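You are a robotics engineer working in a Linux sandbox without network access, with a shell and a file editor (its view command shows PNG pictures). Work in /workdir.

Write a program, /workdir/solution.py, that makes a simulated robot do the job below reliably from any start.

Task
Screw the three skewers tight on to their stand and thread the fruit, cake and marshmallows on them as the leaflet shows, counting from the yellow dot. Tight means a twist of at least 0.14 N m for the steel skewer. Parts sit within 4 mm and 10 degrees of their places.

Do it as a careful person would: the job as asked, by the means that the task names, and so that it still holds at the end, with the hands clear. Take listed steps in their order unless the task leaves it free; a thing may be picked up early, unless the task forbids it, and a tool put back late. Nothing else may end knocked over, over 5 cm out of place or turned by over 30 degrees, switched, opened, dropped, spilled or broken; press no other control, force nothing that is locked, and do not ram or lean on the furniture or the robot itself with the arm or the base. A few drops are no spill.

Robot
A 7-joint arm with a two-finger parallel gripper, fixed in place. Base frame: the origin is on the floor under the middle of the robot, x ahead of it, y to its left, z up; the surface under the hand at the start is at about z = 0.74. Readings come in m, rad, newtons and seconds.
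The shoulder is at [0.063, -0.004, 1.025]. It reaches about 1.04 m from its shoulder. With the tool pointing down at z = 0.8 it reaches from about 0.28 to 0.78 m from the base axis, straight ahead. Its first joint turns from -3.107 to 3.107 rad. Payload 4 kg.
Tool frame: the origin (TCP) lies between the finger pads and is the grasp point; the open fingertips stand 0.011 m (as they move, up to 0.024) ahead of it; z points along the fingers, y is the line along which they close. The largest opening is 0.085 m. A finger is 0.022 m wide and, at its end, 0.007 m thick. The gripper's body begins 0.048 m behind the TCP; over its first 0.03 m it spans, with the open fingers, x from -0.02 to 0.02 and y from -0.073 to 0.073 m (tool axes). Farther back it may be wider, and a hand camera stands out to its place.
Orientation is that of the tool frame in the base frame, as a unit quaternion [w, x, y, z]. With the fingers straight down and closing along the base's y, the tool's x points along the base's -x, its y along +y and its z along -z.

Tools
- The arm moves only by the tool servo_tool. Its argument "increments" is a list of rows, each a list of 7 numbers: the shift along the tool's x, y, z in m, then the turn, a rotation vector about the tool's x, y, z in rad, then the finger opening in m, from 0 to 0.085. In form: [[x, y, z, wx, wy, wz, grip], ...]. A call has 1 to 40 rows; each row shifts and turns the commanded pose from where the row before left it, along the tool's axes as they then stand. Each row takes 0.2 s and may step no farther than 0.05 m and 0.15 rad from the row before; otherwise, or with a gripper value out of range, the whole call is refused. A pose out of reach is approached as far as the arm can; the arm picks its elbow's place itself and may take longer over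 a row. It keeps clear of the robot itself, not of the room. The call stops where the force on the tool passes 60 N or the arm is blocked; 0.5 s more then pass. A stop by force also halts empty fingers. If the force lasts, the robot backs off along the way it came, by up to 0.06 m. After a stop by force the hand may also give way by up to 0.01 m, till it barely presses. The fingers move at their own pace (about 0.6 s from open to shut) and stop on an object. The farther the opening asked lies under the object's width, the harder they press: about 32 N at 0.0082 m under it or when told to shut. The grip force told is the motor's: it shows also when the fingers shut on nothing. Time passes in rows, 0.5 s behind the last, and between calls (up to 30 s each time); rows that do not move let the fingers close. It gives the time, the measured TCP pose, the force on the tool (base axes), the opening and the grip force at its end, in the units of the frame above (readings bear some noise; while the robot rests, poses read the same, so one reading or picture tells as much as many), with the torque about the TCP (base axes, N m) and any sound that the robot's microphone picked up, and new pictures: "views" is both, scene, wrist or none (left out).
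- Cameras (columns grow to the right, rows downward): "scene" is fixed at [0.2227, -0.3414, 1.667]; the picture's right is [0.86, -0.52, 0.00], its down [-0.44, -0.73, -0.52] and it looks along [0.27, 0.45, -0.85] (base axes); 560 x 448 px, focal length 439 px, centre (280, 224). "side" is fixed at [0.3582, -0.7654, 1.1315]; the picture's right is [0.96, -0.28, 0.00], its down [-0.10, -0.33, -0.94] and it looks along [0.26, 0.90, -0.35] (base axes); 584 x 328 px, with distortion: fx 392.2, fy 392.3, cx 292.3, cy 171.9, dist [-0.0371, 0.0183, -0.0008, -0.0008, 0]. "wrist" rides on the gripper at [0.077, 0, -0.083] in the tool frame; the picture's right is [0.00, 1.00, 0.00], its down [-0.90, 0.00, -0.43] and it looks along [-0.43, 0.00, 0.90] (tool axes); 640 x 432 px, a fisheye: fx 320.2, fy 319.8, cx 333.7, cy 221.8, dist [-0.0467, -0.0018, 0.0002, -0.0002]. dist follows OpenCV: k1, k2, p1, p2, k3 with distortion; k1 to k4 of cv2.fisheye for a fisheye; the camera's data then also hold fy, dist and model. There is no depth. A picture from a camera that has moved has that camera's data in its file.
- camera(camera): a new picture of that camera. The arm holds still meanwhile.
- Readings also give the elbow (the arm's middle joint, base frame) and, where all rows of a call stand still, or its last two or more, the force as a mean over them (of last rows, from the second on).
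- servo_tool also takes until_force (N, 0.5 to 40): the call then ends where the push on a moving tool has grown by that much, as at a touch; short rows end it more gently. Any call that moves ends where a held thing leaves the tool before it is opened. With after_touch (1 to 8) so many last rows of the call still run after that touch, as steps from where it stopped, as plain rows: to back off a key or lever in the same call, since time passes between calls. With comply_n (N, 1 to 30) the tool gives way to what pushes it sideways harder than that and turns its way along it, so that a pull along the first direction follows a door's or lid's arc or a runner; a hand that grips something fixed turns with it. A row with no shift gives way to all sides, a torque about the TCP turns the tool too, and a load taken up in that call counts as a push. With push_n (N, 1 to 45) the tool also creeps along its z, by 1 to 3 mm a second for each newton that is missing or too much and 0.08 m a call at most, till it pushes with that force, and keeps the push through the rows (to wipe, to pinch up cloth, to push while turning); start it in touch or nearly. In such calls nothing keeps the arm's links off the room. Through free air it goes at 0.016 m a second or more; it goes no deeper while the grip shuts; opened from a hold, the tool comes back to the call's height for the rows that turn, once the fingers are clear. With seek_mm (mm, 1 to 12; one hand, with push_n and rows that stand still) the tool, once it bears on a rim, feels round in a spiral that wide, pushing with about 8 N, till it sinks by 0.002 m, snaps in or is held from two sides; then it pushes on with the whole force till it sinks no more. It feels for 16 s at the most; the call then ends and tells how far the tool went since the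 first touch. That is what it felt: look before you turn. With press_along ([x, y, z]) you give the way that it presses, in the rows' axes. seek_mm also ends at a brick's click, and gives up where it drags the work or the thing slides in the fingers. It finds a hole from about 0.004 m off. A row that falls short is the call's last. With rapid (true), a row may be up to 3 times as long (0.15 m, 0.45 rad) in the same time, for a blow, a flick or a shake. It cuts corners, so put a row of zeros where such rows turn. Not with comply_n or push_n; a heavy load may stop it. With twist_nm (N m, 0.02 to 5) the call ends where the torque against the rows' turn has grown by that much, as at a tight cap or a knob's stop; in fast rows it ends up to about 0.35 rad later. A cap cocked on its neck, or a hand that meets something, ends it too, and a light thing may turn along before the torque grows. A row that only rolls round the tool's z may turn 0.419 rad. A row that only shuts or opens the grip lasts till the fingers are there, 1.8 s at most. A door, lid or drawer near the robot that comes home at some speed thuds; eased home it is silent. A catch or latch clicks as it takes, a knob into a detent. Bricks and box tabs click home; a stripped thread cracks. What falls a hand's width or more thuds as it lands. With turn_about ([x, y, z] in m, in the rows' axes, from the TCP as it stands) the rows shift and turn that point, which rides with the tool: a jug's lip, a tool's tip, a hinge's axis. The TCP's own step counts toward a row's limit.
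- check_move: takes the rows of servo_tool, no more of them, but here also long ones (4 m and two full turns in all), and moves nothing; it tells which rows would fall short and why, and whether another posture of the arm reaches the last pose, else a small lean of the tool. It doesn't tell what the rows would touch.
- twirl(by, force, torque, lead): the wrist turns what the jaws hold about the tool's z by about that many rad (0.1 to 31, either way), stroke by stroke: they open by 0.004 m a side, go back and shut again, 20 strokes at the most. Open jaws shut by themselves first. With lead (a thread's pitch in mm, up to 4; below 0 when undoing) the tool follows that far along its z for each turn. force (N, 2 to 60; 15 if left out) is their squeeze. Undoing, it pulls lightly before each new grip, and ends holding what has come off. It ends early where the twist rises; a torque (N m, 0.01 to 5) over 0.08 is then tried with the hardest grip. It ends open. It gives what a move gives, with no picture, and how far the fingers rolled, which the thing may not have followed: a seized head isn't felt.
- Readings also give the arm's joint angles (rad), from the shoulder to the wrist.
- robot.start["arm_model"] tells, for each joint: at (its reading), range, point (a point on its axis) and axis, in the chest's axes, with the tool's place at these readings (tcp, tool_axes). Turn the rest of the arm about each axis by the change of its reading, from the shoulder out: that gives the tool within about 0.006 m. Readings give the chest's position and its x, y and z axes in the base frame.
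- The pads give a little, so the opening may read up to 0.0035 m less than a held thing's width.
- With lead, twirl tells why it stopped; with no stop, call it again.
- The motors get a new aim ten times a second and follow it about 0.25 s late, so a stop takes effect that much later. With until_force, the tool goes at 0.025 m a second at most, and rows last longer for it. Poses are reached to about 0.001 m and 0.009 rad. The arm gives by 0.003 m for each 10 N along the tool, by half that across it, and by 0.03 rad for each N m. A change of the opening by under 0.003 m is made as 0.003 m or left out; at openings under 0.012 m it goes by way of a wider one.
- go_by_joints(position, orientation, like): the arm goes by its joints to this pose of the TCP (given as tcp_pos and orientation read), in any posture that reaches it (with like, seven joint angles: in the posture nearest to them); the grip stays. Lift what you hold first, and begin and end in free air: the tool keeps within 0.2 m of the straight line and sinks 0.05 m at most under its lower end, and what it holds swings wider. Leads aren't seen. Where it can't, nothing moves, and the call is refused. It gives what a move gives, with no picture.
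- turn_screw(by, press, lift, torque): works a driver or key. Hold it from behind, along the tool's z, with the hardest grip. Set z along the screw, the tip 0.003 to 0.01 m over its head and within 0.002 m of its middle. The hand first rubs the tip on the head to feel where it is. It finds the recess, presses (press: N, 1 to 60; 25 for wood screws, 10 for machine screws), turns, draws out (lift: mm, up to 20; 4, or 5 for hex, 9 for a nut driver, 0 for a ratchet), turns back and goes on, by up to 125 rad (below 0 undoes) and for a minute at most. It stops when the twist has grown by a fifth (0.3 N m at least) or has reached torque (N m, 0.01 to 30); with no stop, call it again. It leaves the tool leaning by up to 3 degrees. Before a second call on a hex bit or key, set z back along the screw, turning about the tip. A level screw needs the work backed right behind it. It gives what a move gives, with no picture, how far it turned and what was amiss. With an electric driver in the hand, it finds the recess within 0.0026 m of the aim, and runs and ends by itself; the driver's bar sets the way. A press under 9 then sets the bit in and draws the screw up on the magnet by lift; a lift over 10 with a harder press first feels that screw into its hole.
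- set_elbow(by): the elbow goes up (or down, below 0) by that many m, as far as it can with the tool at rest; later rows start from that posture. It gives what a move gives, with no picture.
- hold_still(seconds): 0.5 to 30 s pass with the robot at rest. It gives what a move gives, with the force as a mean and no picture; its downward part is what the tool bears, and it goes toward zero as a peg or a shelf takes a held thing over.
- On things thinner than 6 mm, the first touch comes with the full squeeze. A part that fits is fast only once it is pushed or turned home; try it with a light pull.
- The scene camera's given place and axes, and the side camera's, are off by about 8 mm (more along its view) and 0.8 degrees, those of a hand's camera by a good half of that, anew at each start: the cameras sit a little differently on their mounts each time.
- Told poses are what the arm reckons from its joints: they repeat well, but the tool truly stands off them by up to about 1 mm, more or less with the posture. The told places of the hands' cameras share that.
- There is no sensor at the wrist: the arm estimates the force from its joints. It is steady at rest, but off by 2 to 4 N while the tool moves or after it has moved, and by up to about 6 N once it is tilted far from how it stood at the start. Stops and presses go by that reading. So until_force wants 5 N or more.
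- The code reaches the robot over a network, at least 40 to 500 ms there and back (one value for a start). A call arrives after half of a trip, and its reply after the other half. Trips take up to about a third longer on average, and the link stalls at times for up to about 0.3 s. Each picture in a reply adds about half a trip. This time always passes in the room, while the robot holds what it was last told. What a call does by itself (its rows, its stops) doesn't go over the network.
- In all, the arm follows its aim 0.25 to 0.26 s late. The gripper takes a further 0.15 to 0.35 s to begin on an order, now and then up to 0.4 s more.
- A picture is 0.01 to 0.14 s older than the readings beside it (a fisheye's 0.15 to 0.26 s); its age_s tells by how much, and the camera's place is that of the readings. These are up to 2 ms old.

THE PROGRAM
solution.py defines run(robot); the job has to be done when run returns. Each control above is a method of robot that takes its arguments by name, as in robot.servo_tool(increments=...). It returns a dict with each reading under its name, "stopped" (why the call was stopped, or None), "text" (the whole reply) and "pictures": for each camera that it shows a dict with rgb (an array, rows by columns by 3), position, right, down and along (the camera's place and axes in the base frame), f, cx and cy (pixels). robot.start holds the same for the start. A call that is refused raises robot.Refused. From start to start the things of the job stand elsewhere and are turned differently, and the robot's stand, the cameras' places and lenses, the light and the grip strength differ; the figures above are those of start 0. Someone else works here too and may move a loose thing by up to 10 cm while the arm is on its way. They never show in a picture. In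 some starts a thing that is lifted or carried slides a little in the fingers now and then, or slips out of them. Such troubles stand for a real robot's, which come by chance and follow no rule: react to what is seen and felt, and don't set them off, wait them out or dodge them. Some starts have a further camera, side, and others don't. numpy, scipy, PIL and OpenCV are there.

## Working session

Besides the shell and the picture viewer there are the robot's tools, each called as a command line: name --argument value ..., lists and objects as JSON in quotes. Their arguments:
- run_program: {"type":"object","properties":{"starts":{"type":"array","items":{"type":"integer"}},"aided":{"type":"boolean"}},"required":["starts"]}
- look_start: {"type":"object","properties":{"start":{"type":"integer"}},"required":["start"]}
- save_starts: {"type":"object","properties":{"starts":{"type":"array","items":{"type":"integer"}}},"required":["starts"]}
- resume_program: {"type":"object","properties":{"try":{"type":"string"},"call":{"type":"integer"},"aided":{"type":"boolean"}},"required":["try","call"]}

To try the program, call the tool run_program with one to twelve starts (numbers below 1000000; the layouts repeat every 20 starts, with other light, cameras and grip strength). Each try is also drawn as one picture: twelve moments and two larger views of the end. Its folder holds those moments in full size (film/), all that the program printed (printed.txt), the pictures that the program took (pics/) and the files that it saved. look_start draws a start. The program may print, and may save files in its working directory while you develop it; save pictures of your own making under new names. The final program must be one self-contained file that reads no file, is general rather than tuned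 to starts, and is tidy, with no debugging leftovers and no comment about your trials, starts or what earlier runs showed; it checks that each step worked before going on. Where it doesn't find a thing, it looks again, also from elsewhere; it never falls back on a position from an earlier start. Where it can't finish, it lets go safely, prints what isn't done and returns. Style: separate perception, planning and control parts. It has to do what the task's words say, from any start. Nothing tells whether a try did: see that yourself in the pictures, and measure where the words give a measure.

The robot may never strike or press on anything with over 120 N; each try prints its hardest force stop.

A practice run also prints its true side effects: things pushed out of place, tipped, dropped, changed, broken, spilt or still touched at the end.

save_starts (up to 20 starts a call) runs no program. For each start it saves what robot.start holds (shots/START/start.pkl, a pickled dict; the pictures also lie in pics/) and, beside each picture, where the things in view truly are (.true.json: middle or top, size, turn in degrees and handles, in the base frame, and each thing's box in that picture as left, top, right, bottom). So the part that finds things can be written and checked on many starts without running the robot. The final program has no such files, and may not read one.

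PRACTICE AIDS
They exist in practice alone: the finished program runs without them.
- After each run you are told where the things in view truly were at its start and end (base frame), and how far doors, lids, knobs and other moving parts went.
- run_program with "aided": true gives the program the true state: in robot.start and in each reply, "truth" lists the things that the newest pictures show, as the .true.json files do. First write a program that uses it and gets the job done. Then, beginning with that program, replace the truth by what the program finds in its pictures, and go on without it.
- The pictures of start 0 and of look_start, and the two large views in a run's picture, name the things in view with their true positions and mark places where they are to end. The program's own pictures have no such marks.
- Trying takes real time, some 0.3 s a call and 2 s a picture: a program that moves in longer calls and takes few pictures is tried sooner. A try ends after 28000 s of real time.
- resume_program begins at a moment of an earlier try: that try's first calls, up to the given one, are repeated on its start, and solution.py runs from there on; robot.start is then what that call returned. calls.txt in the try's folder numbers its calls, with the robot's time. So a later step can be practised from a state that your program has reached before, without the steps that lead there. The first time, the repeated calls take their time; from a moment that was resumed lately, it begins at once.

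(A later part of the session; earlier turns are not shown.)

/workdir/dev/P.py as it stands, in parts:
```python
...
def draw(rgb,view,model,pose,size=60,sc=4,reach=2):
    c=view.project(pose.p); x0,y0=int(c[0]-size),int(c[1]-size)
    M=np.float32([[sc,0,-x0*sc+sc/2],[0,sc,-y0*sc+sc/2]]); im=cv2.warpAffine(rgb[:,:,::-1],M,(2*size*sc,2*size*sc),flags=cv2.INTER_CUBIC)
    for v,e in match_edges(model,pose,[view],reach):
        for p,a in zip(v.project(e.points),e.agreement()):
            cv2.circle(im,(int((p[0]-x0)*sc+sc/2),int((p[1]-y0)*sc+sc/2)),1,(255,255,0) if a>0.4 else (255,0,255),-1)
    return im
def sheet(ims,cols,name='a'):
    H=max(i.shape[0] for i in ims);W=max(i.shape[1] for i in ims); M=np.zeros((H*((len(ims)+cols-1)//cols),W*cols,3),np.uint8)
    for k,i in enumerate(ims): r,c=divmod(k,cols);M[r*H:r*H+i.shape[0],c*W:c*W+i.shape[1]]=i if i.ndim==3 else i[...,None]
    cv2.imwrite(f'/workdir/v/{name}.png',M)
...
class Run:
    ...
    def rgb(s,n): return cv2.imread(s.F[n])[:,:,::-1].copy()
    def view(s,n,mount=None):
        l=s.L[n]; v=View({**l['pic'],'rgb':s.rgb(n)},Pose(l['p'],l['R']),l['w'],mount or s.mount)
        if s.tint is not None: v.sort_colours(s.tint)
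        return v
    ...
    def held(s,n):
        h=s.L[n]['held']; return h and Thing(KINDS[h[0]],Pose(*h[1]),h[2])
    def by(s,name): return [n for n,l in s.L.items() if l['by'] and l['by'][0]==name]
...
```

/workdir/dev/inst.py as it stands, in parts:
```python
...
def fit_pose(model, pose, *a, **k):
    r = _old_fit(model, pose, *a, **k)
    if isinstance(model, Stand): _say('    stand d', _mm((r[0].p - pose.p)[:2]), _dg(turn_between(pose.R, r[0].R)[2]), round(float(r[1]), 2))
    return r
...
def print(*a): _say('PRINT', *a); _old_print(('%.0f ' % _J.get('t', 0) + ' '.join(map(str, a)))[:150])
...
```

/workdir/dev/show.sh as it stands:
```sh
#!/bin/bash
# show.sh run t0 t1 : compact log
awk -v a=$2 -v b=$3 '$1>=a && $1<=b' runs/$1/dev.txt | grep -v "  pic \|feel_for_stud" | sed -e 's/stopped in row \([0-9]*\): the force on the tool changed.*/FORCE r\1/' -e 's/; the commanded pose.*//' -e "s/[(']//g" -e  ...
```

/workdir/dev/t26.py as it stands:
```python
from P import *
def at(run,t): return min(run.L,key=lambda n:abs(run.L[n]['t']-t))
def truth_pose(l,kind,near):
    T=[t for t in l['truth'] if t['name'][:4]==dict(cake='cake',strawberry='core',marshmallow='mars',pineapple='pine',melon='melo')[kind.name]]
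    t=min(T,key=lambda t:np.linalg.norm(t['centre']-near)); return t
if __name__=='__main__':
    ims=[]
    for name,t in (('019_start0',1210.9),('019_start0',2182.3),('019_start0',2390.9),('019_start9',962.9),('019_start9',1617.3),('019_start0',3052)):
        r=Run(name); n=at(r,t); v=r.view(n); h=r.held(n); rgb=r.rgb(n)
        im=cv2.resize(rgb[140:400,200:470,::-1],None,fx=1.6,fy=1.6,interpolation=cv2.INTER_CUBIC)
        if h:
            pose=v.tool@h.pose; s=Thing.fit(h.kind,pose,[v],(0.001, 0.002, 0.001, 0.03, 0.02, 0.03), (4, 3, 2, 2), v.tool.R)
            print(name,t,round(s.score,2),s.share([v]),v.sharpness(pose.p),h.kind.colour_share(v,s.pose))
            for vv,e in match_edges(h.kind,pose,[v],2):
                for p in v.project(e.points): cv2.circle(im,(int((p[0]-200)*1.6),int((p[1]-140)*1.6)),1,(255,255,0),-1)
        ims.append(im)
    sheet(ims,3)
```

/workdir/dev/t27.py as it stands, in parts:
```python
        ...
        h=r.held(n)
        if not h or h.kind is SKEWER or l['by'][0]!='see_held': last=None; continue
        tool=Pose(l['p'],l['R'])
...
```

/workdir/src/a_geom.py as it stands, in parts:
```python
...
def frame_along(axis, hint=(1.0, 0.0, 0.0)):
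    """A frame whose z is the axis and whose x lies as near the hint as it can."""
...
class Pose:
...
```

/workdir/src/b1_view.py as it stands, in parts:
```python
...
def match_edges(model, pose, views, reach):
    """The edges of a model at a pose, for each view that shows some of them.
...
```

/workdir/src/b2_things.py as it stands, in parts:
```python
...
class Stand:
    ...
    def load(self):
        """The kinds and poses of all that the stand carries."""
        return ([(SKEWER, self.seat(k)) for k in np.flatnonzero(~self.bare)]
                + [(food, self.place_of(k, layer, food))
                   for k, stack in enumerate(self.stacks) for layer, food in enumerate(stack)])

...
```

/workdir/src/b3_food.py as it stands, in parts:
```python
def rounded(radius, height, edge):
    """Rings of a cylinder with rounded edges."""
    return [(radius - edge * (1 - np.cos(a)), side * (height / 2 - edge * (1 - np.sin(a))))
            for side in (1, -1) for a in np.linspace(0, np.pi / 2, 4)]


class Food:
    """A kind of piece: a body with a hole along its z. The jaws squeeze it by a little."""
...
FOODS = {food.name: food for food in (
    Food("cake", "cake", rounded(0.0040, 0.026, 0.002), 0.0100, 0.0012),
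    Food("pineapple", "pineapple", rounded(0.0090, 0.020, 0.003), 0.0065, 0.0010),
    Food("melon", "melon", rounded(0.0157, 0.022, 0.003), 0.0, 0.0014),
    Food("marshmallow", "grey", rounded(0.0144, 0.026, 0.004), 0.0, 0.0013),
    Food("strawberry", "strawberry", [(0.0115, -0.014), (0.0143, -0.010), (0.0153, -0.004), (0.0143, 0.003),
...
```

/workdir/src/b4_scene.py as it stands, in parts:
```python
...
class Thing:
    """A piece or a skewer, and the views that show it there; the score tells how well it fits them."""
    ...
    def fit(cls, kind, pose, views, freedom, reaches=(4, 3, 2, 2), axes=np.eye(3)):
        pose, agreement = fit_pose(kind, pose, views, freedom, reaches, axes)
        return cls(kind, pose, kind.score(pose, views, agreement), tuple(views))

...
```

```bash
cd /workdir; cat > dev/t30.py <<'E'
from t26 import *
# in-hand crops per kind with the truth position marked
import sys
kind=FOODS[sys.argv[1]]
ims=[]
for name in ('019_start0','019_start5','019_start9'):
    r=Run(name); last=-100
    for n in r.by('see_held'):
        h=r.held(n)
        if not h or h.kind is not kind or r.L[n]['t']-last<60: continue
        last=r.L[n]['t']; v=r.view(n); rgb=r.rgb(n); pose=v.tool@h.pose
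        try: t=truth_pose(r.L[n],kind,pose.p)
        except ValueError: continue
        pose=Pose(np.array(t['centre']),pose.R)
        s=Thing.fit(kind,pose,[v],(0.002,0.002,0.0001,0.03,0.03,0.03),(4,3,2,2),frame_along(pose.p-v.pose.p))
        im=draw(rgb,v,kind,s.pose,size=60,sc=3)
        cv2.putText(im,'%s %d %.2f'%(name[-1],last,s.score),(5,15),0,0.5,(0,0,255),1); ims.append(im)
print(len(ims)); sheet(ims[:12],4)
E
cd dev; python3 t30.py melon; grep -A8 '"melo' ../shots/0/*scene.true.json ../shots/0/pics/*scene.true.json 2>/dev/null | head -5; python3 - <<'E'
import json,glob
for f in sorted(glob.glob('/workdir/shots/*/pics/*scene*.true.json'))[:20]:
    d=json.load(open(f)); d=d if isinstance(d,list) else d.get('things',d)
    print(f.split('/')[3],sorted({(t['name'][:5],tuple(t['size'])) for t in d if t['name'][:4] in('cake','core','mars','pine','melo')}))
E
```

```text
10
../shots/0/pics/000_scene.true.json:{"time_s": 0.0, "things": [{"name": "cake cube", "centre": [0.469, 0.501, 0.753], "size": [0.028, 0.028, 0.026], "yaw": -101.0, "tilt": 0, "foot_top_z": [0.74, 0.766], "box": [186, 124, 199, 139]}, {"name": "cored strawberry", "centre": [0.461, 0.331, 0.754], "size": [0.031, 0.031, 0.028], "yaw": 178.0, "tilt": 0, "foot_top_z": [0.74, 0.768], "box": [213, 168, 225, 181]}, {"name": "marshmallow", "centre": [0.762, 0.425, 0.753], "size": [0.029, 0.029, 0.026], "yaw": -11.0, "tilt": 0, "foot_top_z": [0.74, 0.766], "box": [291, 102, 301, 115]}, {"name": "pineapple chunk", "centre": [0.722, -0.044, 0.75], "size": [0.031, 0.031, 0.02], "yaw": -49.0, "tilt": 0, "foot_top_z": [0.74, 0.76], "box": [381, 228, 396, 244]}, {"name": "melon round", "centre": [0.617, -0.008, 0.755], "size": [0.032, 0.032, 0.022], "yaw": 3.0, "tilt": 90, "foot_top_z": [0.734, 0.776], "box":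 [337, 236, 352, 251]}, {"name": "pineapple chunk", "centre": [0.475, 0.015, 0.75], "size": [0.031, 0.031, 0.02], "yaw": 82.0, "tilt": 0, "foot_top_z": [0.74, 0.76], "box": [281, 257, 296, 274]}, {"name": "cake cube", "centre": [0.498, 0.257, 0.753], "size": [0.028, 0.028, 0.026], "yaw": 128.0, "tilt": 0, "foot_top_z": [0.74, 0.766], "box": [238, 180, 252, 196]}, {"name": "melon round", "centre": [0.468, 0.084, 0.751], "size": [0.032, 0.032, 0.022], "yaw": -33.0, "tilt": 0, "foot_top_z": [0.74, 0.762], "box": [263, 237, 277, 252]}, {"name": "marshmallow", "centre": [0.617, 0.308, 0.753], "size": [0.029, 0.029, 0.026], "yaw": 176.0, "tilt": 0, "foot_top_z": [0.74, 0.766], "box": [269, 149, 280, 162]}, {"name": "cored strawberry", "centre": [0.518, 0.564, 0.754], "size": [0.031, 0.031, 0.028], "yaw": 80.0, "tilt": 0, "foot_top_z": [0.74, 0.768], "box": [193, 105, 204, 117]}, {"name": "melon round", "centre": [0.491, -0.125, 0.751], "size": [0.032, 0.032, 0.022], "yaw": 60.0, "tilt": 0, "foot_top_z": [0.74, 0.762], "box": [322, 303, 337, 320]}, {"name": "marshmallow", "centre": [0.463, 0.397, 0.753], "size": [0.029, 0.029, 0.026], "yaw": 141.0, "tilt": 0, "foot_top_z": [0.74, 0.766], "box": [202, 150, 214, 164]}, {"name": "cake cube", "centre": [0.527, 0.428, 0.765], "size": [0.028, 0.028, 0.026], "yaw": -4.0, "tilt": 0, "foot_top_z": [0.752, 0.778], "box": [216, 129, 230, 145]}, {"name": "cored strawberry", "centre": [0.698, 0.253, 0.754], "size": [0.031, 0.031, 0.028], "yaw": -166.0, "tilt": 0, "foot_top_z": [0.74, 0.768], "box": [305, 151, 317, 164]}, {"name": "pineapple chunk", "centre": [0.549, 0.002, 0.755], "size": [0.031, 0.031, 0.02], "yaw": 180.0, "tilt": 90, "foot_top_z": [0.737, 0.773], "box": [310, 246, 326, 262]}, {"name": "steel skewer", "centre": [0.762, 0.072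, 0.749], "size": [0.03, 0.03, 0.162], "yaw": -8.0, "tilt": 95, "foot_top_z": [0.723, 0.775], "box": [365, 172, 385, 224]}]}
0 [('cake ', (0.028, 0.028, 0.026)), ('cored', (0.031, 0.031, 0.028)), ('marsh', (0.029, 0.029, 0.026)), ('melon', (0.032, 0.032, 0.022)), ('pinea', (0.031, 0.031, 0.02))]
1 [('cake ', (0.028, 0.028, 0.026)), ('cored', (0.031, 0.031, 0.028)), ('marsh', (0.029, 0.029, 0.026)), ('melon', (0.032, 0.032, 0.022)), ('pinea', (0.031, 0.031, 0.02))]
10 [('cake ', (0.028, 0.028, 0.026)), ('cored', (0.031, 0.031, 0.028)), ('marsh', (0.029, 0.029, 0.026)), ('melon', (0.032, 0.032, 0.022)), ('pinea', (0.031, 0.031, 0.02))]
11 [('cake ', (0.028, 0.028, 0.026)), ('cored', (0.031, 0.031, 0.028)), ('marsh', (0.029, 0.029, 0.026)), ('melon', (0.032, 0.032, 0.022)), ('pinea', (0.031, 0.031, 0.02))]
12 [('cake ', (0.028, 0.028, 0.026)), ('cored', (0.031, 0.031, 0.028)), ('marsh', (0.029, 0.029, 0.026)), ('melon', (0.032, 0.032, 0.022)), ('pinea', (0.031, 0.031, 0.02))]
13 [('cake ', (0.028, 0.028, 0.026)), ('cored', (0.031, 0.031, 0.028)), ('marsh', (0.029, 0.029, 0.026)), ('melon', (0.032, 0.032, 0.022)), ('pinea', (0.031, 0.031, 0.02))]
14 [('cake ', (0.028, 0.028, 0.026)), ('cored', (0.031, 0.031, 0.028)), ('marsh', (0.029, 0.029, 0.026)), ('melon', (0.032, 0.032, 0.022)), ('pinea', (0.031, 0.031, 0.02))]
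15 [('cake ', (0.028, 0.028, 0.026)), ('cored', (0.031, 0.031, 0.028)), ('marsh', (0.029, 0.029, 0.026)), ('melon', (0.032, 0.032, 0.022)), ('pinea', (0.031, 0.031, 0.02))]
16 [('cake ', (0.028, 0.028, 0.026)), ('cored', (0.031, 0.031, 0.028)), ('marsh', (0.029, 0.029, 0.026)), ('melon', (0.032, 0.032, 0.022)), ('pinea', (0.031, 0.031, 0.02))]
17 [('cake ', (0.028, 0.028, 0.026)), ('cored', (0.031, 0.031, 0.028)), ('marsh', (0.029, 0.029, 0.026)), ('melon', (0.032, 0.032, 0.022)), ('pinea', (0.031, 0.031, 0.02))]
18 [('cake ', (0.028, 0.028, 0.026)), ('cored', (0.031, 0.031, 0.028)), ('marsh', (0.029, 0.029, 0.026)), ('melon', (0.032, 0.032, 0.022)), ('pinea', (0.031, 0.031, 0.02))]
19 [('cake ', (0.028, 0.028, 0.026)), ('cored', (0.031, 0.031, 0.028)), ('marsh', (0.029, 0.029, 0.026)), ('melon', (0.032, 0.032, 0.022)), ('pinea', (0.031, 0.031, 0.02))]
2 [('cake ', (0.028, 0.028, 0.026)), ('cored', (0.031, 0.031, 0.028)), ('marsh', (0.029, 0.029, 0.026)), ('melon', (0.032, 0.032, 0.022)), ('pinea', (0.031, 0.031, 0.02))]
3 [('cake ', (0.028, 0.028, 0.026)), ('cored', (0.031, 0.031, 0.028)), ('marsh', (0.029, 0.029, 0.026)), ('melon', (0.032, 0.032, 0.022)), ('pinea', (0.031, 0.031, 0.02))]
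4 [('cake ', (0.028, 0.028, 0.026)), ('cored', (0.031, 0.031, 0.028)), ('marsh', (0.029, 0.029, 0.026)), ('melon', (0.032, 0.032, 0.022)), ('pinea', (0.031, 0.031, 0.02))]
5 [('cake ', (0.028, 0.028, 0.026)), ('cored', (0.031, 0.031, 0.028)), ('marsh', (0.029, 0.029, 0.026)), ('melon', (0.032, 0.032, 0.022)), ('pinea', (0.031, 0.031, 0.02))]
6 [('cake ', (0.028, 0.028, 0.026)), ('cored', (0.031, 0.031, 0.028)), ('marsh', (0.029, 0.029, 0.026)), ('melon', (0.032, 0.032, 0.022)), ('pinea', (0.031, 0.031, 0.02))]
7 [('cake ', (0.028, 0.028, 0.026)), ('cored', (0.031, 0.031, 0.028)), ('marsh', (0.029, 0.029, 0.026)), ('melon', (0.032, 0.032, 0.022)), ('pinea', (0.031, 0.031, 0.02))]
8 [('cake ', (0.028, 0.028, 0.026)), ('cored', (0.031, 0.031, 0.028)), ('marsh', (0.029, 0.029, 0.026)), ('melon', (0.032, 0.032, 0.022)), ('pinea', (0.031, 0.031, 0.02))]
9 [('cake ', (0.028, 0.028, 0.026)), ('cored', (0.031, 0.031, 0.028)), ('marsh', (0.029, 0.029, 0.026)), ('melon', (0.032, 0.032, 0.022)), ('pinea', (0.031, 0.031, 0.02))]
```

View /workdir/v/a.png

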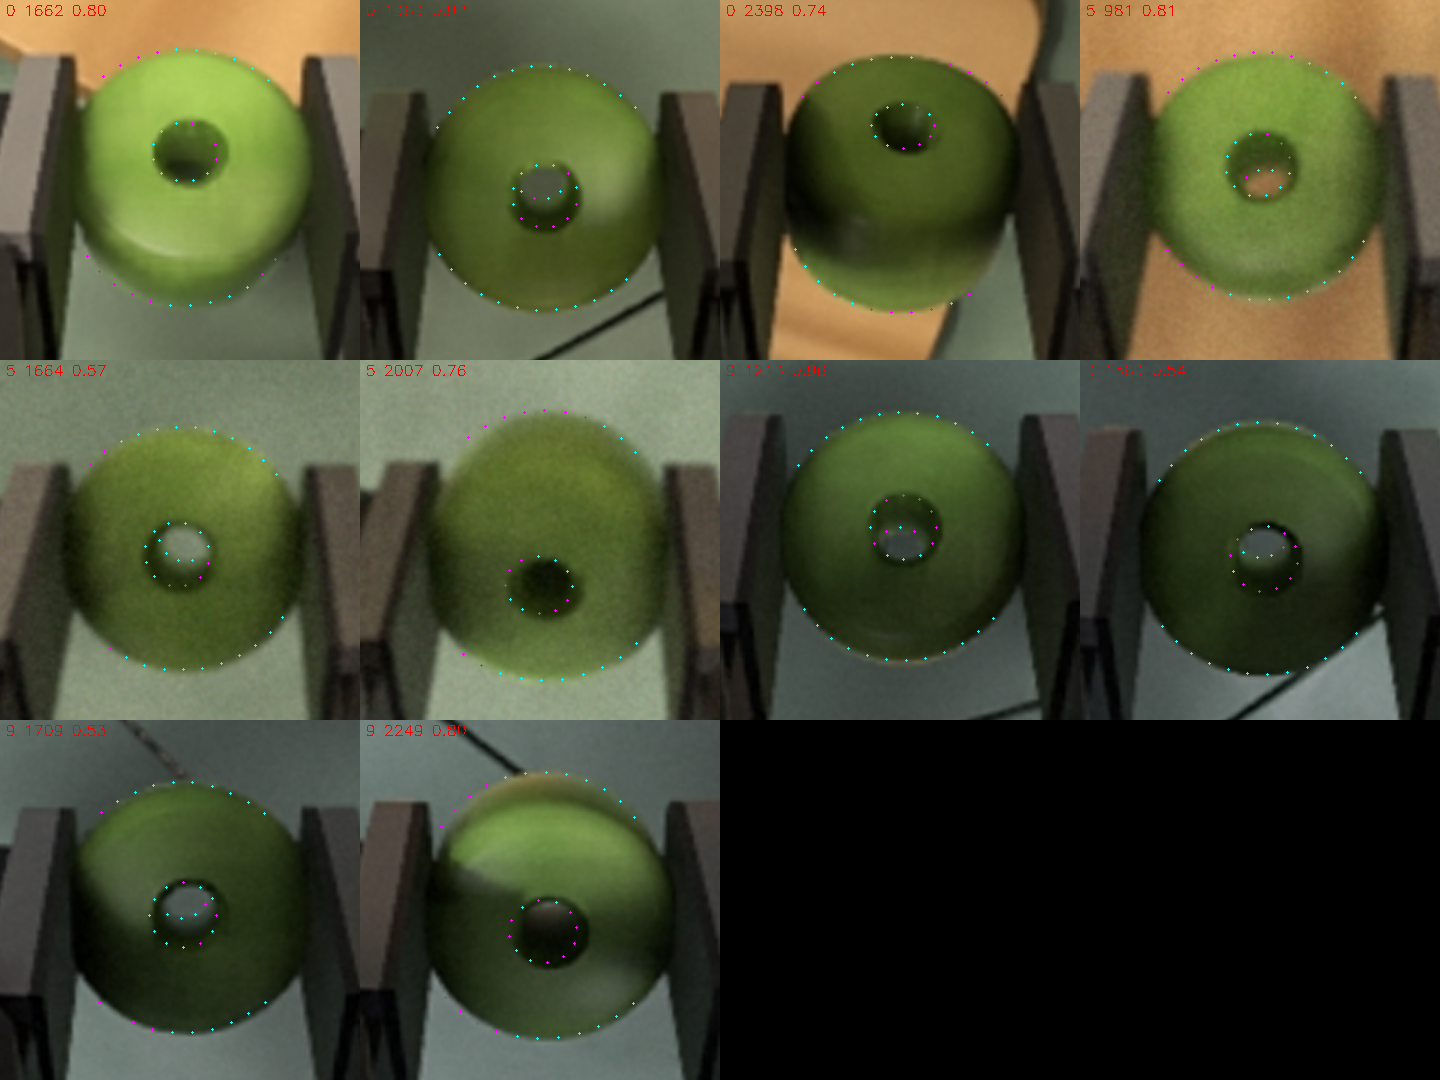

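```bash
cd /workdir; cat > dev/t31.py <<'E'
from t26 import *
import sys
from scipy.optimize import minimize
name_=sys.argv[1]; kind0=FOODS[name_]
D=[]
for name in ('019_start0','019_start5','019_start9'):
    r=Run(name); last=-100
    for n in r.by('see_held'):
        h=r.held(n)
        if not h or h.kind is not kind0 or r.L[n]['t']-last<15: continue
        last=r.L[n]['t']; v=r.view(n); pose=v.tool@h.pose
        try: t=truth_pose(r.L[n],kind0,pose.p)
        except ValueError: continue
        if np.linalg.norm(pose.p-t['centre'])>0.01: continue
        D.append([v,Pose(np.array(t['centre']),pose.R)])
def make(x):
    x=np.array(x)/1000
    if name_=='melon':
        rings=[(x[0],s*x[1]) for s in (1,-1)]+[(x[2],s*x[3]) for s in (1,-1)]+[(x[4],s*0.011) for s in (1,-1)]; core=0
    elif name_=='strawberry':
        rings=list(zip(x[:6],(-0.014,-0.010,-0.004,0.003,0.009,0.014))); core=0
    elif name_=='marshmallow': rings=rounded(x[0],0.026,x[1]); core=0
    else: rings=rounded(x[0]-x[2],kind0.height,x[1]); core=x[2]
    f=Food(name_,kind0.material,rings,core,0); f.HOLE=x[-1]; return f
x0=dict(melon=[15.8,3,14.5,8,11,4.3],strawberry=[11.5,14.3,15.3,14.3,12.2,8.8,4.2],marshmallow=[14.4,4,4.2],cake=[14,2,10,4.2],pineapple=[15.5,3,6.5,4.2])[name_]
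def refit(f):
    out=[]
    for d in D:
        v,p=d[:2]; s,a=fit_pose(f,p,[v],(0.002,0.002,0.0002,0.04,0.04,0.06),(4,3,2,2),frame_along(p.p-v.pose.p)); d[2:]=[s]; out.append(a)
    return np.mean(out)
def agree(x):
    f=make(x); return -np.mean([np.mean((lambda e:e.weights*np.exp(-0.5*(e.offsets/1.0)**2))(match_edges(f,d[2],[d[0]],3)[0][1])) for d in D])
print(name_,len(D),'old',refit(kind0).round(3)); x=np.array(x0,float)
for it in range(3):
    a=refit(make(x)); x=minimize(agree,x,method='Nelder-Mead',options=dict(maxfev=120,initial_simplex=np.vstack([x,x+0.4*np.eye(len(x))]))).x; print(a.round(3),x.round(2))
print(refit(make(x)).round(3))
E
cd dev; (for k in melon cake marshmallow; do python3 t31.py $k; done > /tmp/o1 &  for k in strawberry pineapple; do python3 t31.py $k; done > /tmp/o2; wait); cat /tmp/o1 /tmp/o2
```

```text
melon 18 old 0.586
0.453 [15.89  3.13 14.92  8.02 10.79  4.32]
0.571 [15.97  3.19 15.11  8.18 10.65  4.27]
0.644 [15.97  3.32 15.12  8.43 10.63  4.29]
0.66
cake 21 old 0.639
0.638 [13.9   1.8   9.18  4.16]
0.664 [13.9   1.83  9.21  4.15]
0.666 [13.9   1.86  9.25  4.17]
0.667
marshmallow 19 old 0.525
0.537 [14.27  4.23  4.26]
0.584 [14.26  4.38  4.32]
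0.591 [14.24  4.36  4.32]
0.595
strawberry 14 old 0.545
0.556 [11.9  14.44 15.12 14.06 11.98  9.02  4.21]
0.613 [12.31 14.55 14.93 13.91 11.88  9.05  4.21]
0.627 [12.62 14.64 14.78 13.88 11.79  9.02  4.25]
0.638
pineapple 17 old 0.619
0.651 [15.38  3.23  6.5   4.25]
0.703 [15.37  3.23  6.36  4.29]
0.709 [15.34  3.16  6.38  4.28]
0.71
```

```bash
cd /workdir; grep -h GRIP runs/020_start9/dev.txt | cut -c9-200 | head -42; grep -h GRIP runs/021_start5/dev.txt | cut -c9-200 | sed -n '11,14p;21,26p'; cat dev/x1.py
```

```text
GRIP cake 28.0-0.6 28.0/1.3(1.4) 28.0/1.8 | 28.0/0.8(1.5) 28.0/0.4 | 28.0/0.2(1.4) 28.0/0.4 | 27.5/1.2(1.3) 27.5/1.8 | 28.0/1.4(1.6) 28.0/1.4 | 28.0/0.1(1.5) 28.0/0.3 |
GRIP cake 28.0-1.2 27.5/2.2(1.4) 27.5/1.3 | 26.7/1.7(1.6) 26.7/1.8 | 27.2/1.7(1.5) 27.2/1.8 | 27.5/1.5(1.4) 27.5/1.3 | 27.2/1.9(1.7) 27.2/2.0 | 27.5/1.8(1.5) 27.5/1.6 |
GRIP cake 28.0-1.8 25.3/3.1(2.0) 25.3/3.1 | 26.7/1.7(1.5) 26.7/2.4 | 25.3/2.8(1.8) 25.3/3.7 | 26.7/1.9(1.4) 26.7/1.5 | 25.3/2.7(1.8) 25.3/3.2 | 26.7/1.3(1.6) 26.7/2.1 |
GRIP cake 28.0-2.4 26.5/1.7(1.6) 26.5/1.6 | 26.0/2.3(1.7) 26.0/1.9 | 25.3/10.4(1.5) 26.0/1.9 | 25.3/3.4(1.8) 25.3/3.4 | 25.3/3.4(1.8) 25.3/3.4 | 26.0/2.6(1.6) 26.0/2.6 |
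GRIP cake 28.0-1.2 27.2/1.4(1.4) 27.2/2.1 | 27.5/1.4(1.6) 27.5/1.6 | 27.2/1.8(1.6) 27.2/1.7 | 27.5/1.6(1.5) 27.5/1.6 | 27.2/1.5(1.6) 27.2/1.7 | 27.5/1.5(1.5) 27.5/1.3 |
GRIP pineapple 31.0-0.6 30.7/1.2(1.6) 30.7/1.3 | 30.7/0.7(1.6) 30.7/0.6 | 30.7/0.3(1.4) 30.7/0.4 | 30.7/0.0(1.4) 30.7/0.1 | 30.7/0.2(1.7) 30.7/0.1 | 30.7/0.1(1.6) 30.7/0.1 |
GRIP pineapple 31.0-1.2 30.7/1.8(1.4) 30.7/2.4 | 30.5/2.8(1.5) 30.5/3.6 | 30.7/1.6(1.5) 30.7/1.1 | 30.7/3.6(1.5) 30.7/2.5 | 30.5/3.1(1.7) 30.5/3.1 | 30.7/1.8(1.4) 30.7/2.0 |
GRIP pineapple 31.0-1.8 34.8/2.2(2.6) 30.5/3.8 | 30.5/3.6(1.6) 30.5/3.5 | 30.5/3.7(1.5) 30.5/3.6 | 30.5/3.8(1.4) 30.5/2.9 | 30.5/4.1(1.4) 30.5/3.1 | 30.5/3.7(1.5) 30.5/3.5 |
GRIP pineapple 31.0-2.4 30.5/6.3(1.6) 30.5/6.3 | 30.5/5.4(2.3) 30.5/5.3 | 30.0/8.1(1.4) 30.0/8.4 | 30.5/5.4(1.4) 30.5/5.3 | 30.5/5.1(2.4) 30.5/5.1 | 30.5/5.0(2.1) 30.5/5.3 |
GRIP pineapple 31.0-1.2 30.7/1.7(1.5) 30.7/1.4 | 30.5/2.7(1.5) 30.5/2.8 | 30.7/1.2(1.6) 30.7/1.3 | 30.7/3.1(1.6) 30.7/2.7 | 30.5/3.5(1.5) 30.5/3.3 | 30.7/1.7(1.5) 30.7/1.3 |
GRIP melon 31.4-0.6 31.2/1.7(1.4) 31.2/1.6 | 31.5/0.9(1.3) 31.5/0.8 | 31.2/2.3(1.8) 31.2/2.4 | 31.5/1.2(1.4) 31.5/0.8 | 31.2/2.0(1.5) 31.2/2.6 | 31.5/0.6(1.6) 31.5/1.0 |
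GRIP melon 31.4-1.2 29.5/30.3(1.3) 30.0/0.0 | 30.0/0.0(1.7) 30.0/0.1 | 30.0/0.0(1.8) 30.0/0.1 | 30.0/0.2(1.5) 30.0/0.0 | 30.0/0.1(1.7) 30.0/0.0 | 30.0/0.1(1.3) 30.0/0.1 |
GRIP melon 31.4-1.8 30.0/0.1(1.4) 30.0/0.0 | 30.0/0.1(1.5) 30.0/0.0 | 30.0/0.1(1.4) 30.0/0.0 | 30.0/0.0(1.6) 30.0/0.1 | 30.0/0.1(1.5) 30.0/0.1 | 30.0/0.1(2.0) 30.0/0.0 |
GRIP melon 31.4-2.4 29.5/1.4(1.4) 29.5/1.5 | 30.0/0.4(1.5) 30.0/0.5 | 29.5/2.6(1.7) 29.5/1.9 | 29.5/1.3(1.6) 29.5/0.9 | 29.5/1.8(1.6) 29.5/3.0 | 29.5/0.7(1.5) 29.5/0.9 |
GRIP melon 31.4-1.2 30.7/0.1(1.4) 30.7/0.1 | 30.7/0.1(1.4) 30.7/0.0 | 30.5/0.0(1.7) 30.5/0.1 | 30.5/0.0(1.6) 30.5/0.1 | 30.5/0.0(1.7) 30.5/0.1 | 30.5/0.1(1.6) 30.5/0.0 |
GRIP marshmallow 28.8-0.6 28.5/0.0(1.3) 28.5/0.1 | 28.5/0.1(1.4) 28.5/0.1 | 28.5/0.0(1.5) 28.5/0.0 | 28.5/0.0(1.7) 28.5/0.2 | 28.5/0.1(1.3) 28.5/0.2 | 28.5/0.2(1.6) 28.5/0.2 |
GRIP marshmallow 28.8-1.2 27.5/0.1(1.5) 27.5/0.0 | 27.5/0.0(1.6) 27.5/0.1 | 27.5/0.0(1.4) 27.5/0.2 | 27.5/0.0(1.4) 27.5/0.1 | 27.5/0.0(1.5) 27.5/0.0 | 27.5/0.1(1.4) 27.5/0.1 |
GRIP marshmallow 28.8-1.8 27.2/1.7(1.7) 27.2/1.1 | 27.2/1.6(1.3) 27.2/1.4 | 27.2/0.0(1.7) 27.2/0.4 | 27.2/0.1(1.5) 27.2/0.0 | 27.2/0.0(1.5) 27.2/0.3 | 27.5/0.1(1.6) 27.5/0.0 |
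GRIP marshmallow 28.8-2.4 26.7/1.1(1.6) 26.7/1.4 | 27.2/1.1(1.6) 27.2/1.2 | 26.7/1.3(1.6) 26.7/1.3 | 26.7/1.4(1.6) 26.7/1.5 | 27.2/1.0(1.4) 27.2/0.7 | 26.5/1.5(1.6) 26.7/0.9 |
GRIP marshmallow 28.8-1.2 27.5/0.0(1.6) 27.5/0.0 | 27.5/0.1(1.6) 27.5/0.1 | 27.5/0.0(1.5) 27.5/0.0 | 27.5/0.1(1.6) 27.5/0.2 | 27.5/0.1(1.4) 27.5/0.1 | 27.5/0.1(1.5) 27.5/0.1 |
GRIP strawberry 30.6-0.6 30.5/0.1(1.5) 30.5/0.1 | 30.5/0.1(1.4) 30.5/0.1 | 30.5/0.0(1.6) 30.5/0.0 | 30.5/0.1(1.4) 30.5/0.0 | 30.5/0.0(1.4) 30.5/0.0 | 30.5/0.2(1.4) 30.5/0.0 |
GRIP strawberry 30.6-1.2 29.5/0.1(1.6) 29.5/0.1 | 29.5/0.1(1.7) 29.5/0.1 | 29.5/0.0(1.7) 29.5/0.1 | 29.5/0.2(1.3) 29.5/0.1 | 29.5/0.1(1.6) 29.5/0.1 | 29.5/0.1(1.6) 29.5/0.1 |
GRIP strawberry 30.6-1.8 28.8/1.3(1.6) 28.8/1.2 | 29.3/1.1(1.5) 29.3/0.6 | 29.3/0.1(1.6) 29.3/0.0 | 29.3/0.1(1.4) 29.3/0.0 | 29.3/0.2(1.4) 29.3/0.0 | 29.3/0.1(1.7) 29.3/0.1 |
GRIP strawberry 30.6-2.4 28.5/1.3(1.5) 28.5/1.4 | 28.8/0.2(1.6) 28.8/1.4 | 28.8/0.9(1.3) 28.8/0.8 | 28.5/1.2(1.4) 28.5/1.6 | 28.8/1.3(1.5) 28.8/1.5 | 28.8/0.4(1.8) 28.8/0.8 |
GRIP strawberry 30.6-1.2 30.0/0.0(1.4) 30.0/0.0 | 30.0/0.0(1.7) 30.0/0.1 | 30.0/0.1(1.5) 30.0/0.0 | 30.0/0.1(1.6) 30.0/0.0 | 30.0/0.0(1.6) 30.0/0.0 | 30.0/0.0(1.5) 30.0/0.1 |
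GRIP pineapple 0.3 30.7/0.4 30.7/0.2 30.7/0.1 | 30.7/0.0 30.7/0.1 30.7/0.1 | 30.7/0.0 30.7/0.1 30.7/0.0
GRIP pineapple 0.6 30.7/0.0 30.7/0.0 30.7/0.0 | 30.7/1.5 30.7/0.9 30.7/1.5 | 30.7/0.1 30.7/0.6 30.7/0.5
GRIP pineapple 0.9 30.7/1.2 30.7/1.7 30.7/1.9 | 30.7/0.7 30.7/0.2 30.7/0.5 | 30.7/1.5 30.7/1.4 30.7/1.8
GRIP pineapple 1.2 30.7/1.5 30.7/2.4 30.7/2.0 | 30.7/2.7 30.7/2.0 30.7/2.2 | 30.7/2.2 30.7/1.9 30.7/2.0
GRIP melon 0.3 31.2/0.0 31.2/0.0 31.2/0.1 | 31.2/0.1 31.2/0.1 31.2/0.0 | 31.2/0.0 31.2/0.0 31.2/0.1
GRIP melon 0.6 30.4/0.0 30.4/0.0 30.4/0.0 | 30.4/0.0 30.4/0.1 30.4/0.1 | 30.4/0.1 30.4/0.1 30.4/0.1
GRIP melon 0.9 30.4/0.1 30.4/0.0 30.4/0.0 | 30.4/0.1 30.4/0.0 30.4/0.1 | 30.4/0.1 30.4/0.1 30.4/0.0
GRIP melon 1.2 30.4/0.2 30.4/0.0 30.4/0.1 | 30.4/0.0 30.4/0.0 30.4/0.1 | 30.4/0.0 30.4/0.1 30.4/0.0
GRIP melon 1.5 30.4/0.0 30.4/0.0 30.4/0.1 | 30.4/0.0 30.4/0.0 30.4/0.1 | 30.4/0.1 30.4/0.0 30.4/0.0
GRIP melon 1.8 29.9/0.8 29.9/1.1 29.9/1.0 | 29.9/0.1 29.9/0.1 29.9/0.0 | 29.9/0.0 29.9/0.0 29.9/0.0
def _rd(r): return '%.1f/%.1f' % (r['grip_width']*1000, r['gripper_force'])
def run(robot):
    _J['job'] = j = Job(_Robot(robot)); A = j.arm; R = A.robot
    def go(g, rows=1, eps=0.0):
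        t0=_J.get('t',0); A.opening=g; r = A.call('servo_tool', increments=[[0,0,eps,0,0,0,float(g)]]*rows, views='none'); return _rd(r)+'(%.1f)'%(r['t']-t0)
    def hold(): return _rd(A.call('hold_still', seconds=0.5))
    try:
        _say('free', [ (go(0.0345), go(0.0295), hold()) for _ in range(12)])
        go(0.04); _say('small steps', [(g, go(g/1000), hold()) for g in (39.5,39,38.5,38,37.5,37,36.5,36,35,34,33,31,29)])
        for last in (35.5, 34.5, 33.5):
            go(0.045); go(0.04)
            r = A.call('servo_tool', increments=[[0,0,0,0,0,0,float(g/1000)] for g in np.arange(39.5,last-0.1,-0.5)], views='none'); _say('ramp', last, _rd(r), hold())
        j.get_bearings()
        for kind in FOODS.values():
            try:
                plan = j.hover(kind, 0); over, at = plan.poses
                A.set_opening(plan.opening); A.reach(over); A.feel_toward(at)
                W = plan.closed + kind.squeeze
                for s in (0.0006, 0.0012, 0.0018, 0.0024, 0.0012):
                    _say('GRIP', kind.name, '%.1f-%.1f' % (W*1000, s*1000), ' '.join((go(W+0.004), go(W-s)+' '+hold())[1]+' |' for _ in range(6)))
                A.set_opening(plan.opening); A.slide(over)
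            except Setback as e: _say('setback', e); j.take_stock()
            _flush()
    except Exception: _say(_tb.format_exc())
    finally: _flush()
```

```bash
cd /workdir; dev/show.sh 019_start9 1860 2100 190
```

```text
 1874.4 next pineapple 1.03,0.95,[-0.5,-0.5,110.0],[-0.0,-0.0,4.5],[err,[0.1,-2.2,-0.1],yaw,96.0,tilt,0)])
 1874.4 STEP thread the marshmallow on skewer 2
 1874.4 plan grasp az-8 lean29 roll2 cost 0.9 op44 at [0.478,0.123,0.769] 1.2s
 1881.8 missing [strawberry,[0.682,-0.019,0.754])]
 1881.8 PRINT thread the marshmallow on skewer 2: things are no longer where they were seen
 1932.0 stand d [0.1,0.1] -0.0 0.66
 1932.0 stand d [-0.0,0.0] -0.0 0.66
 1932.0 scene {} 2 boards 1.5s
 1932.0 plan grasp az45 lean30 roll0 cost 1.0 op44 at [0.48,0.117,0.769] 1.2s
 1948.7 missing [strawberry,[0.682,-0.019,0.754])]
 1948.7 PRINT thread the marshmallow on skewer 2: things are no longer where they were seen
 2000.4 stand d [0.0,0.0] 0.0 0.68
 2000.4 stand d [-0.0,-0.0] 0.0 0.68
 2000.4 scene {} 2 boards 1.7s
 2000.4 plan grasp az45 lean30 roll0 cost 1.1 op44 at [0.48,0.117,0.769] 1.1s
 2017.4 missing [strawberry,[0.682,-0.019,0.754])]
 2017.4 PRINT thread the marshmallow on skewer 2: things are no longer where they were seen
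 2067.1 stand d [-0.1,-0.2] -0.0 0.64
 2067.1 stand d [-0.0,-0.0] -0.0 0.64
 2067.1 scene {} 2 boards 1.6s
 2067.1 plan grasp az-15 lean30 roll0 cost 1.7 op44 at [0.478,0.123,0.769] 1.0s
 2080.6 refine marshmallow True [0.484,0.121,0.753] tilt 0 [err,[0.3,-2.0,-0.1],yaw,-152.0,tilt,0)] 0.1s
 2080.6 plan grasp az-15 lean30 roll-0 cost 1.4 op44 at [0.478,0.123,0.769] 1.1s
 2091.0 feel left 1.3 [0.4784,0.1229,0.7674]
 2092.5 hand marshmallow d,[0.5,0.3,0.1],[0.2,0.2,0.1],1.04,[err,[0.8,-2.5,0.3],yaw,-152.0,tilt,0)],tilt 0) f 0.0 0.0s
 2096.2 pinch 27.5 -> 27.5 0.028 1.1
```

```bash
cd /workdir; python3 - <<'E'
import json,glob,numpy as np
for s in range(20):
    T={}
    for f in glob.glob(f'/workdir/shots/{s}/pics/*.true.json'):
        for t in json.load(open(f))['things']: T[(t['name'],tuple(t['centre']))]=t
    T=list(T.values())
    for t in T:
        if t['name'][:4] in('cake','core','mars','pine','melo') and not (t['tilt']<3 or 85<t['tilt']<93 or t['tilt']>177):
            o=min((u for u in T if u is not t),key=lambda u:np.linalg.norm(np.subtract(u['centre'],t['centre'])))
            print(s,t['name'],t['centre'],t['tilt'],'nearest',o['name'],round(np.linalg.norm(np.subtract(o['centre'],t['centre'])),3))
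E
cat dev/t15.py; grep -h "twist\|twirl" runs/019_start5/dev.txt | cut -c1-220 | head -30
```

```text
2 cored strawberry [0.64, 0.66, 0.754] 103 nearest marshmallow 0.142
4 cored strawberry [0.58, 0.371, 0.754] 103 nearest cored strawberry 0.096
6 cored strawberry [0.506, 0.439, 0.757] 26 nearest marshmallow 0.063
8 pineapple chunk [0.62, -0.16, 0.755] 30 nearest melon round 0.099
13 pineapple chunk [0.607, -0.488, 0.757] 28 nearest melon round 0.07
18 pineapple chunk [0.512, -0.066, 0.756] 31 nearest pineapple chunk 0.071
exec(open('/workdir/dev/P.py').read())
import time
ims=[]
for s in ([int(a) for a in sys.argv[1:]] or STARTS):
    L,T,V,st=calibrated(s); t0=time.time(); sc=Scene(st,V[:8],{k:3 for k in [SKEWER,*FOODS.values()]}); dt=time.time()-t0
    print('start',s,'t',round(dt,1),len(sc.things),'boards',[(np.array(b.half[:2])*2000).round().tolist() for b in sc.boards],'skewers',[round(float(t.score),2) for t in sc.things if t.kind is SKEWER])
    used=set(); ch=sc.clutter.chart; im=np.dstack([ch.share('table')*120,ch.share('table')*120+60*sc.free,(sc.clutter.field<0)*200+ch.share('board')*100]); ims.append(np.ascontiguousarray(im[::-2,::-2]).clip(0,255).astype(np.uint8))
    for t in T:
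        k=kind(t); c=np.array(t['centre']); cand=[x for x in sc.things if x.kind.name==k]
        mid=lambda x:x.pose.apply(0.081*UP) if k=='skewer' else x.pose.p
        x=min(cand,key=lambda x:np.linalg.norm(mid(x)-c)) if cand else None
        if x is None or np.linalg.norm(mid(x)-c)>0.02: print('   MISSED',k,c,t['tilt']); continue
        used.add(id(x)); tilt=np.degrees(np.arccos(x.pose.axis[2])); e=(mid(x)-c)*1000
        dt=abs(tilt-t['tilt']); dt=dt if k in('strawberry','skewer') else min(dt,abs(180-tilt-t['tilt']))
        dy=np.degrees(wrap(np.arctan2(x.pose.R[1,0],x.pose.R[0,0])-np.radians(t['yaw']),np.pi/2)) if k in('cake','pineapple') and t['tilt']<10 else 0
        if np.abs(e).max()>2.5 or dt>8 or abs(dy)>5 or x.score<0.8 or t['tilt']>10: print('  ',k,c,e.round(1),'tilt',round(tilt),t['tilt'],'dyaw',round(dy),'score',round(x.score,2))
    for x in sc.things:
        if id(x) not in used and x.kind is not SKEWER: print('   EXTRA',x.kind.name,x.pose.p.round(3),round(x.score,2))
sheet(ims,4)
  246.7   call 100 twirl screw_down [0.5845, 0.1797, 0.8918] [-0.1, -0.6, -0.7] fingers rolled: 15.882 | strokes: 6
  276.9   call 101 twirl screw_down [0.5847, 0.1794, 0.8918] [0.2, -0.1, 0.9] fingers rolled: 5.114 | strokes: 3
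  306.1     twist 5.2 True [0.05, 0.44, 0.54] 24.0 0.54
  314.5     twist 17.8 True [-0.06, 0.14, 0.36] 23.3 0.36
  327.8     twist 11.5 True [0.07, 0.46, 0.27] 23.7 0.27
  336.4     twist 10.4 True [0.07, 0.39, 0.37] 22.5 0.37
  506.1   call 196 twirl screw_down [0.5853, 0.0997, 0.8927] [-0.1, 0.4, 0.6] fingers rolled: 16.057 | strokes: 6
  535.9   call 197 twirl screw_down [0.5849, 0.1005, 0.8918] [0.4, -0.9, 1.5] fingers rolled: 4.939 | strokes: 3
  566.1     twist 10.3 True [-0.21, 0.28, 0.47] 23.7 0.47
  573.3     twist 3.7 True [-0.18, 0.3, 0.6] 23.7 0.6
  742.2   call 282 twirl screw_down [0.5845, 0.0203, 0.8924] [1.8, -1.1, -0.1] fingers rolled: 16.057 | strokes: 6
  772.0   call 283 twirl screw_down [0.5843, 0.0188, 0.8924] [0.9, -1.2, 0.8] fingers rolled: 4.939 | strokes: 3
  802.4     twist 7.0 True [-0.21, 0.26, 0.59] 24.2 0.59
  813.0     twist 2.9 True [-0.34, 0.36, 0.61] 23.8 0.61
```

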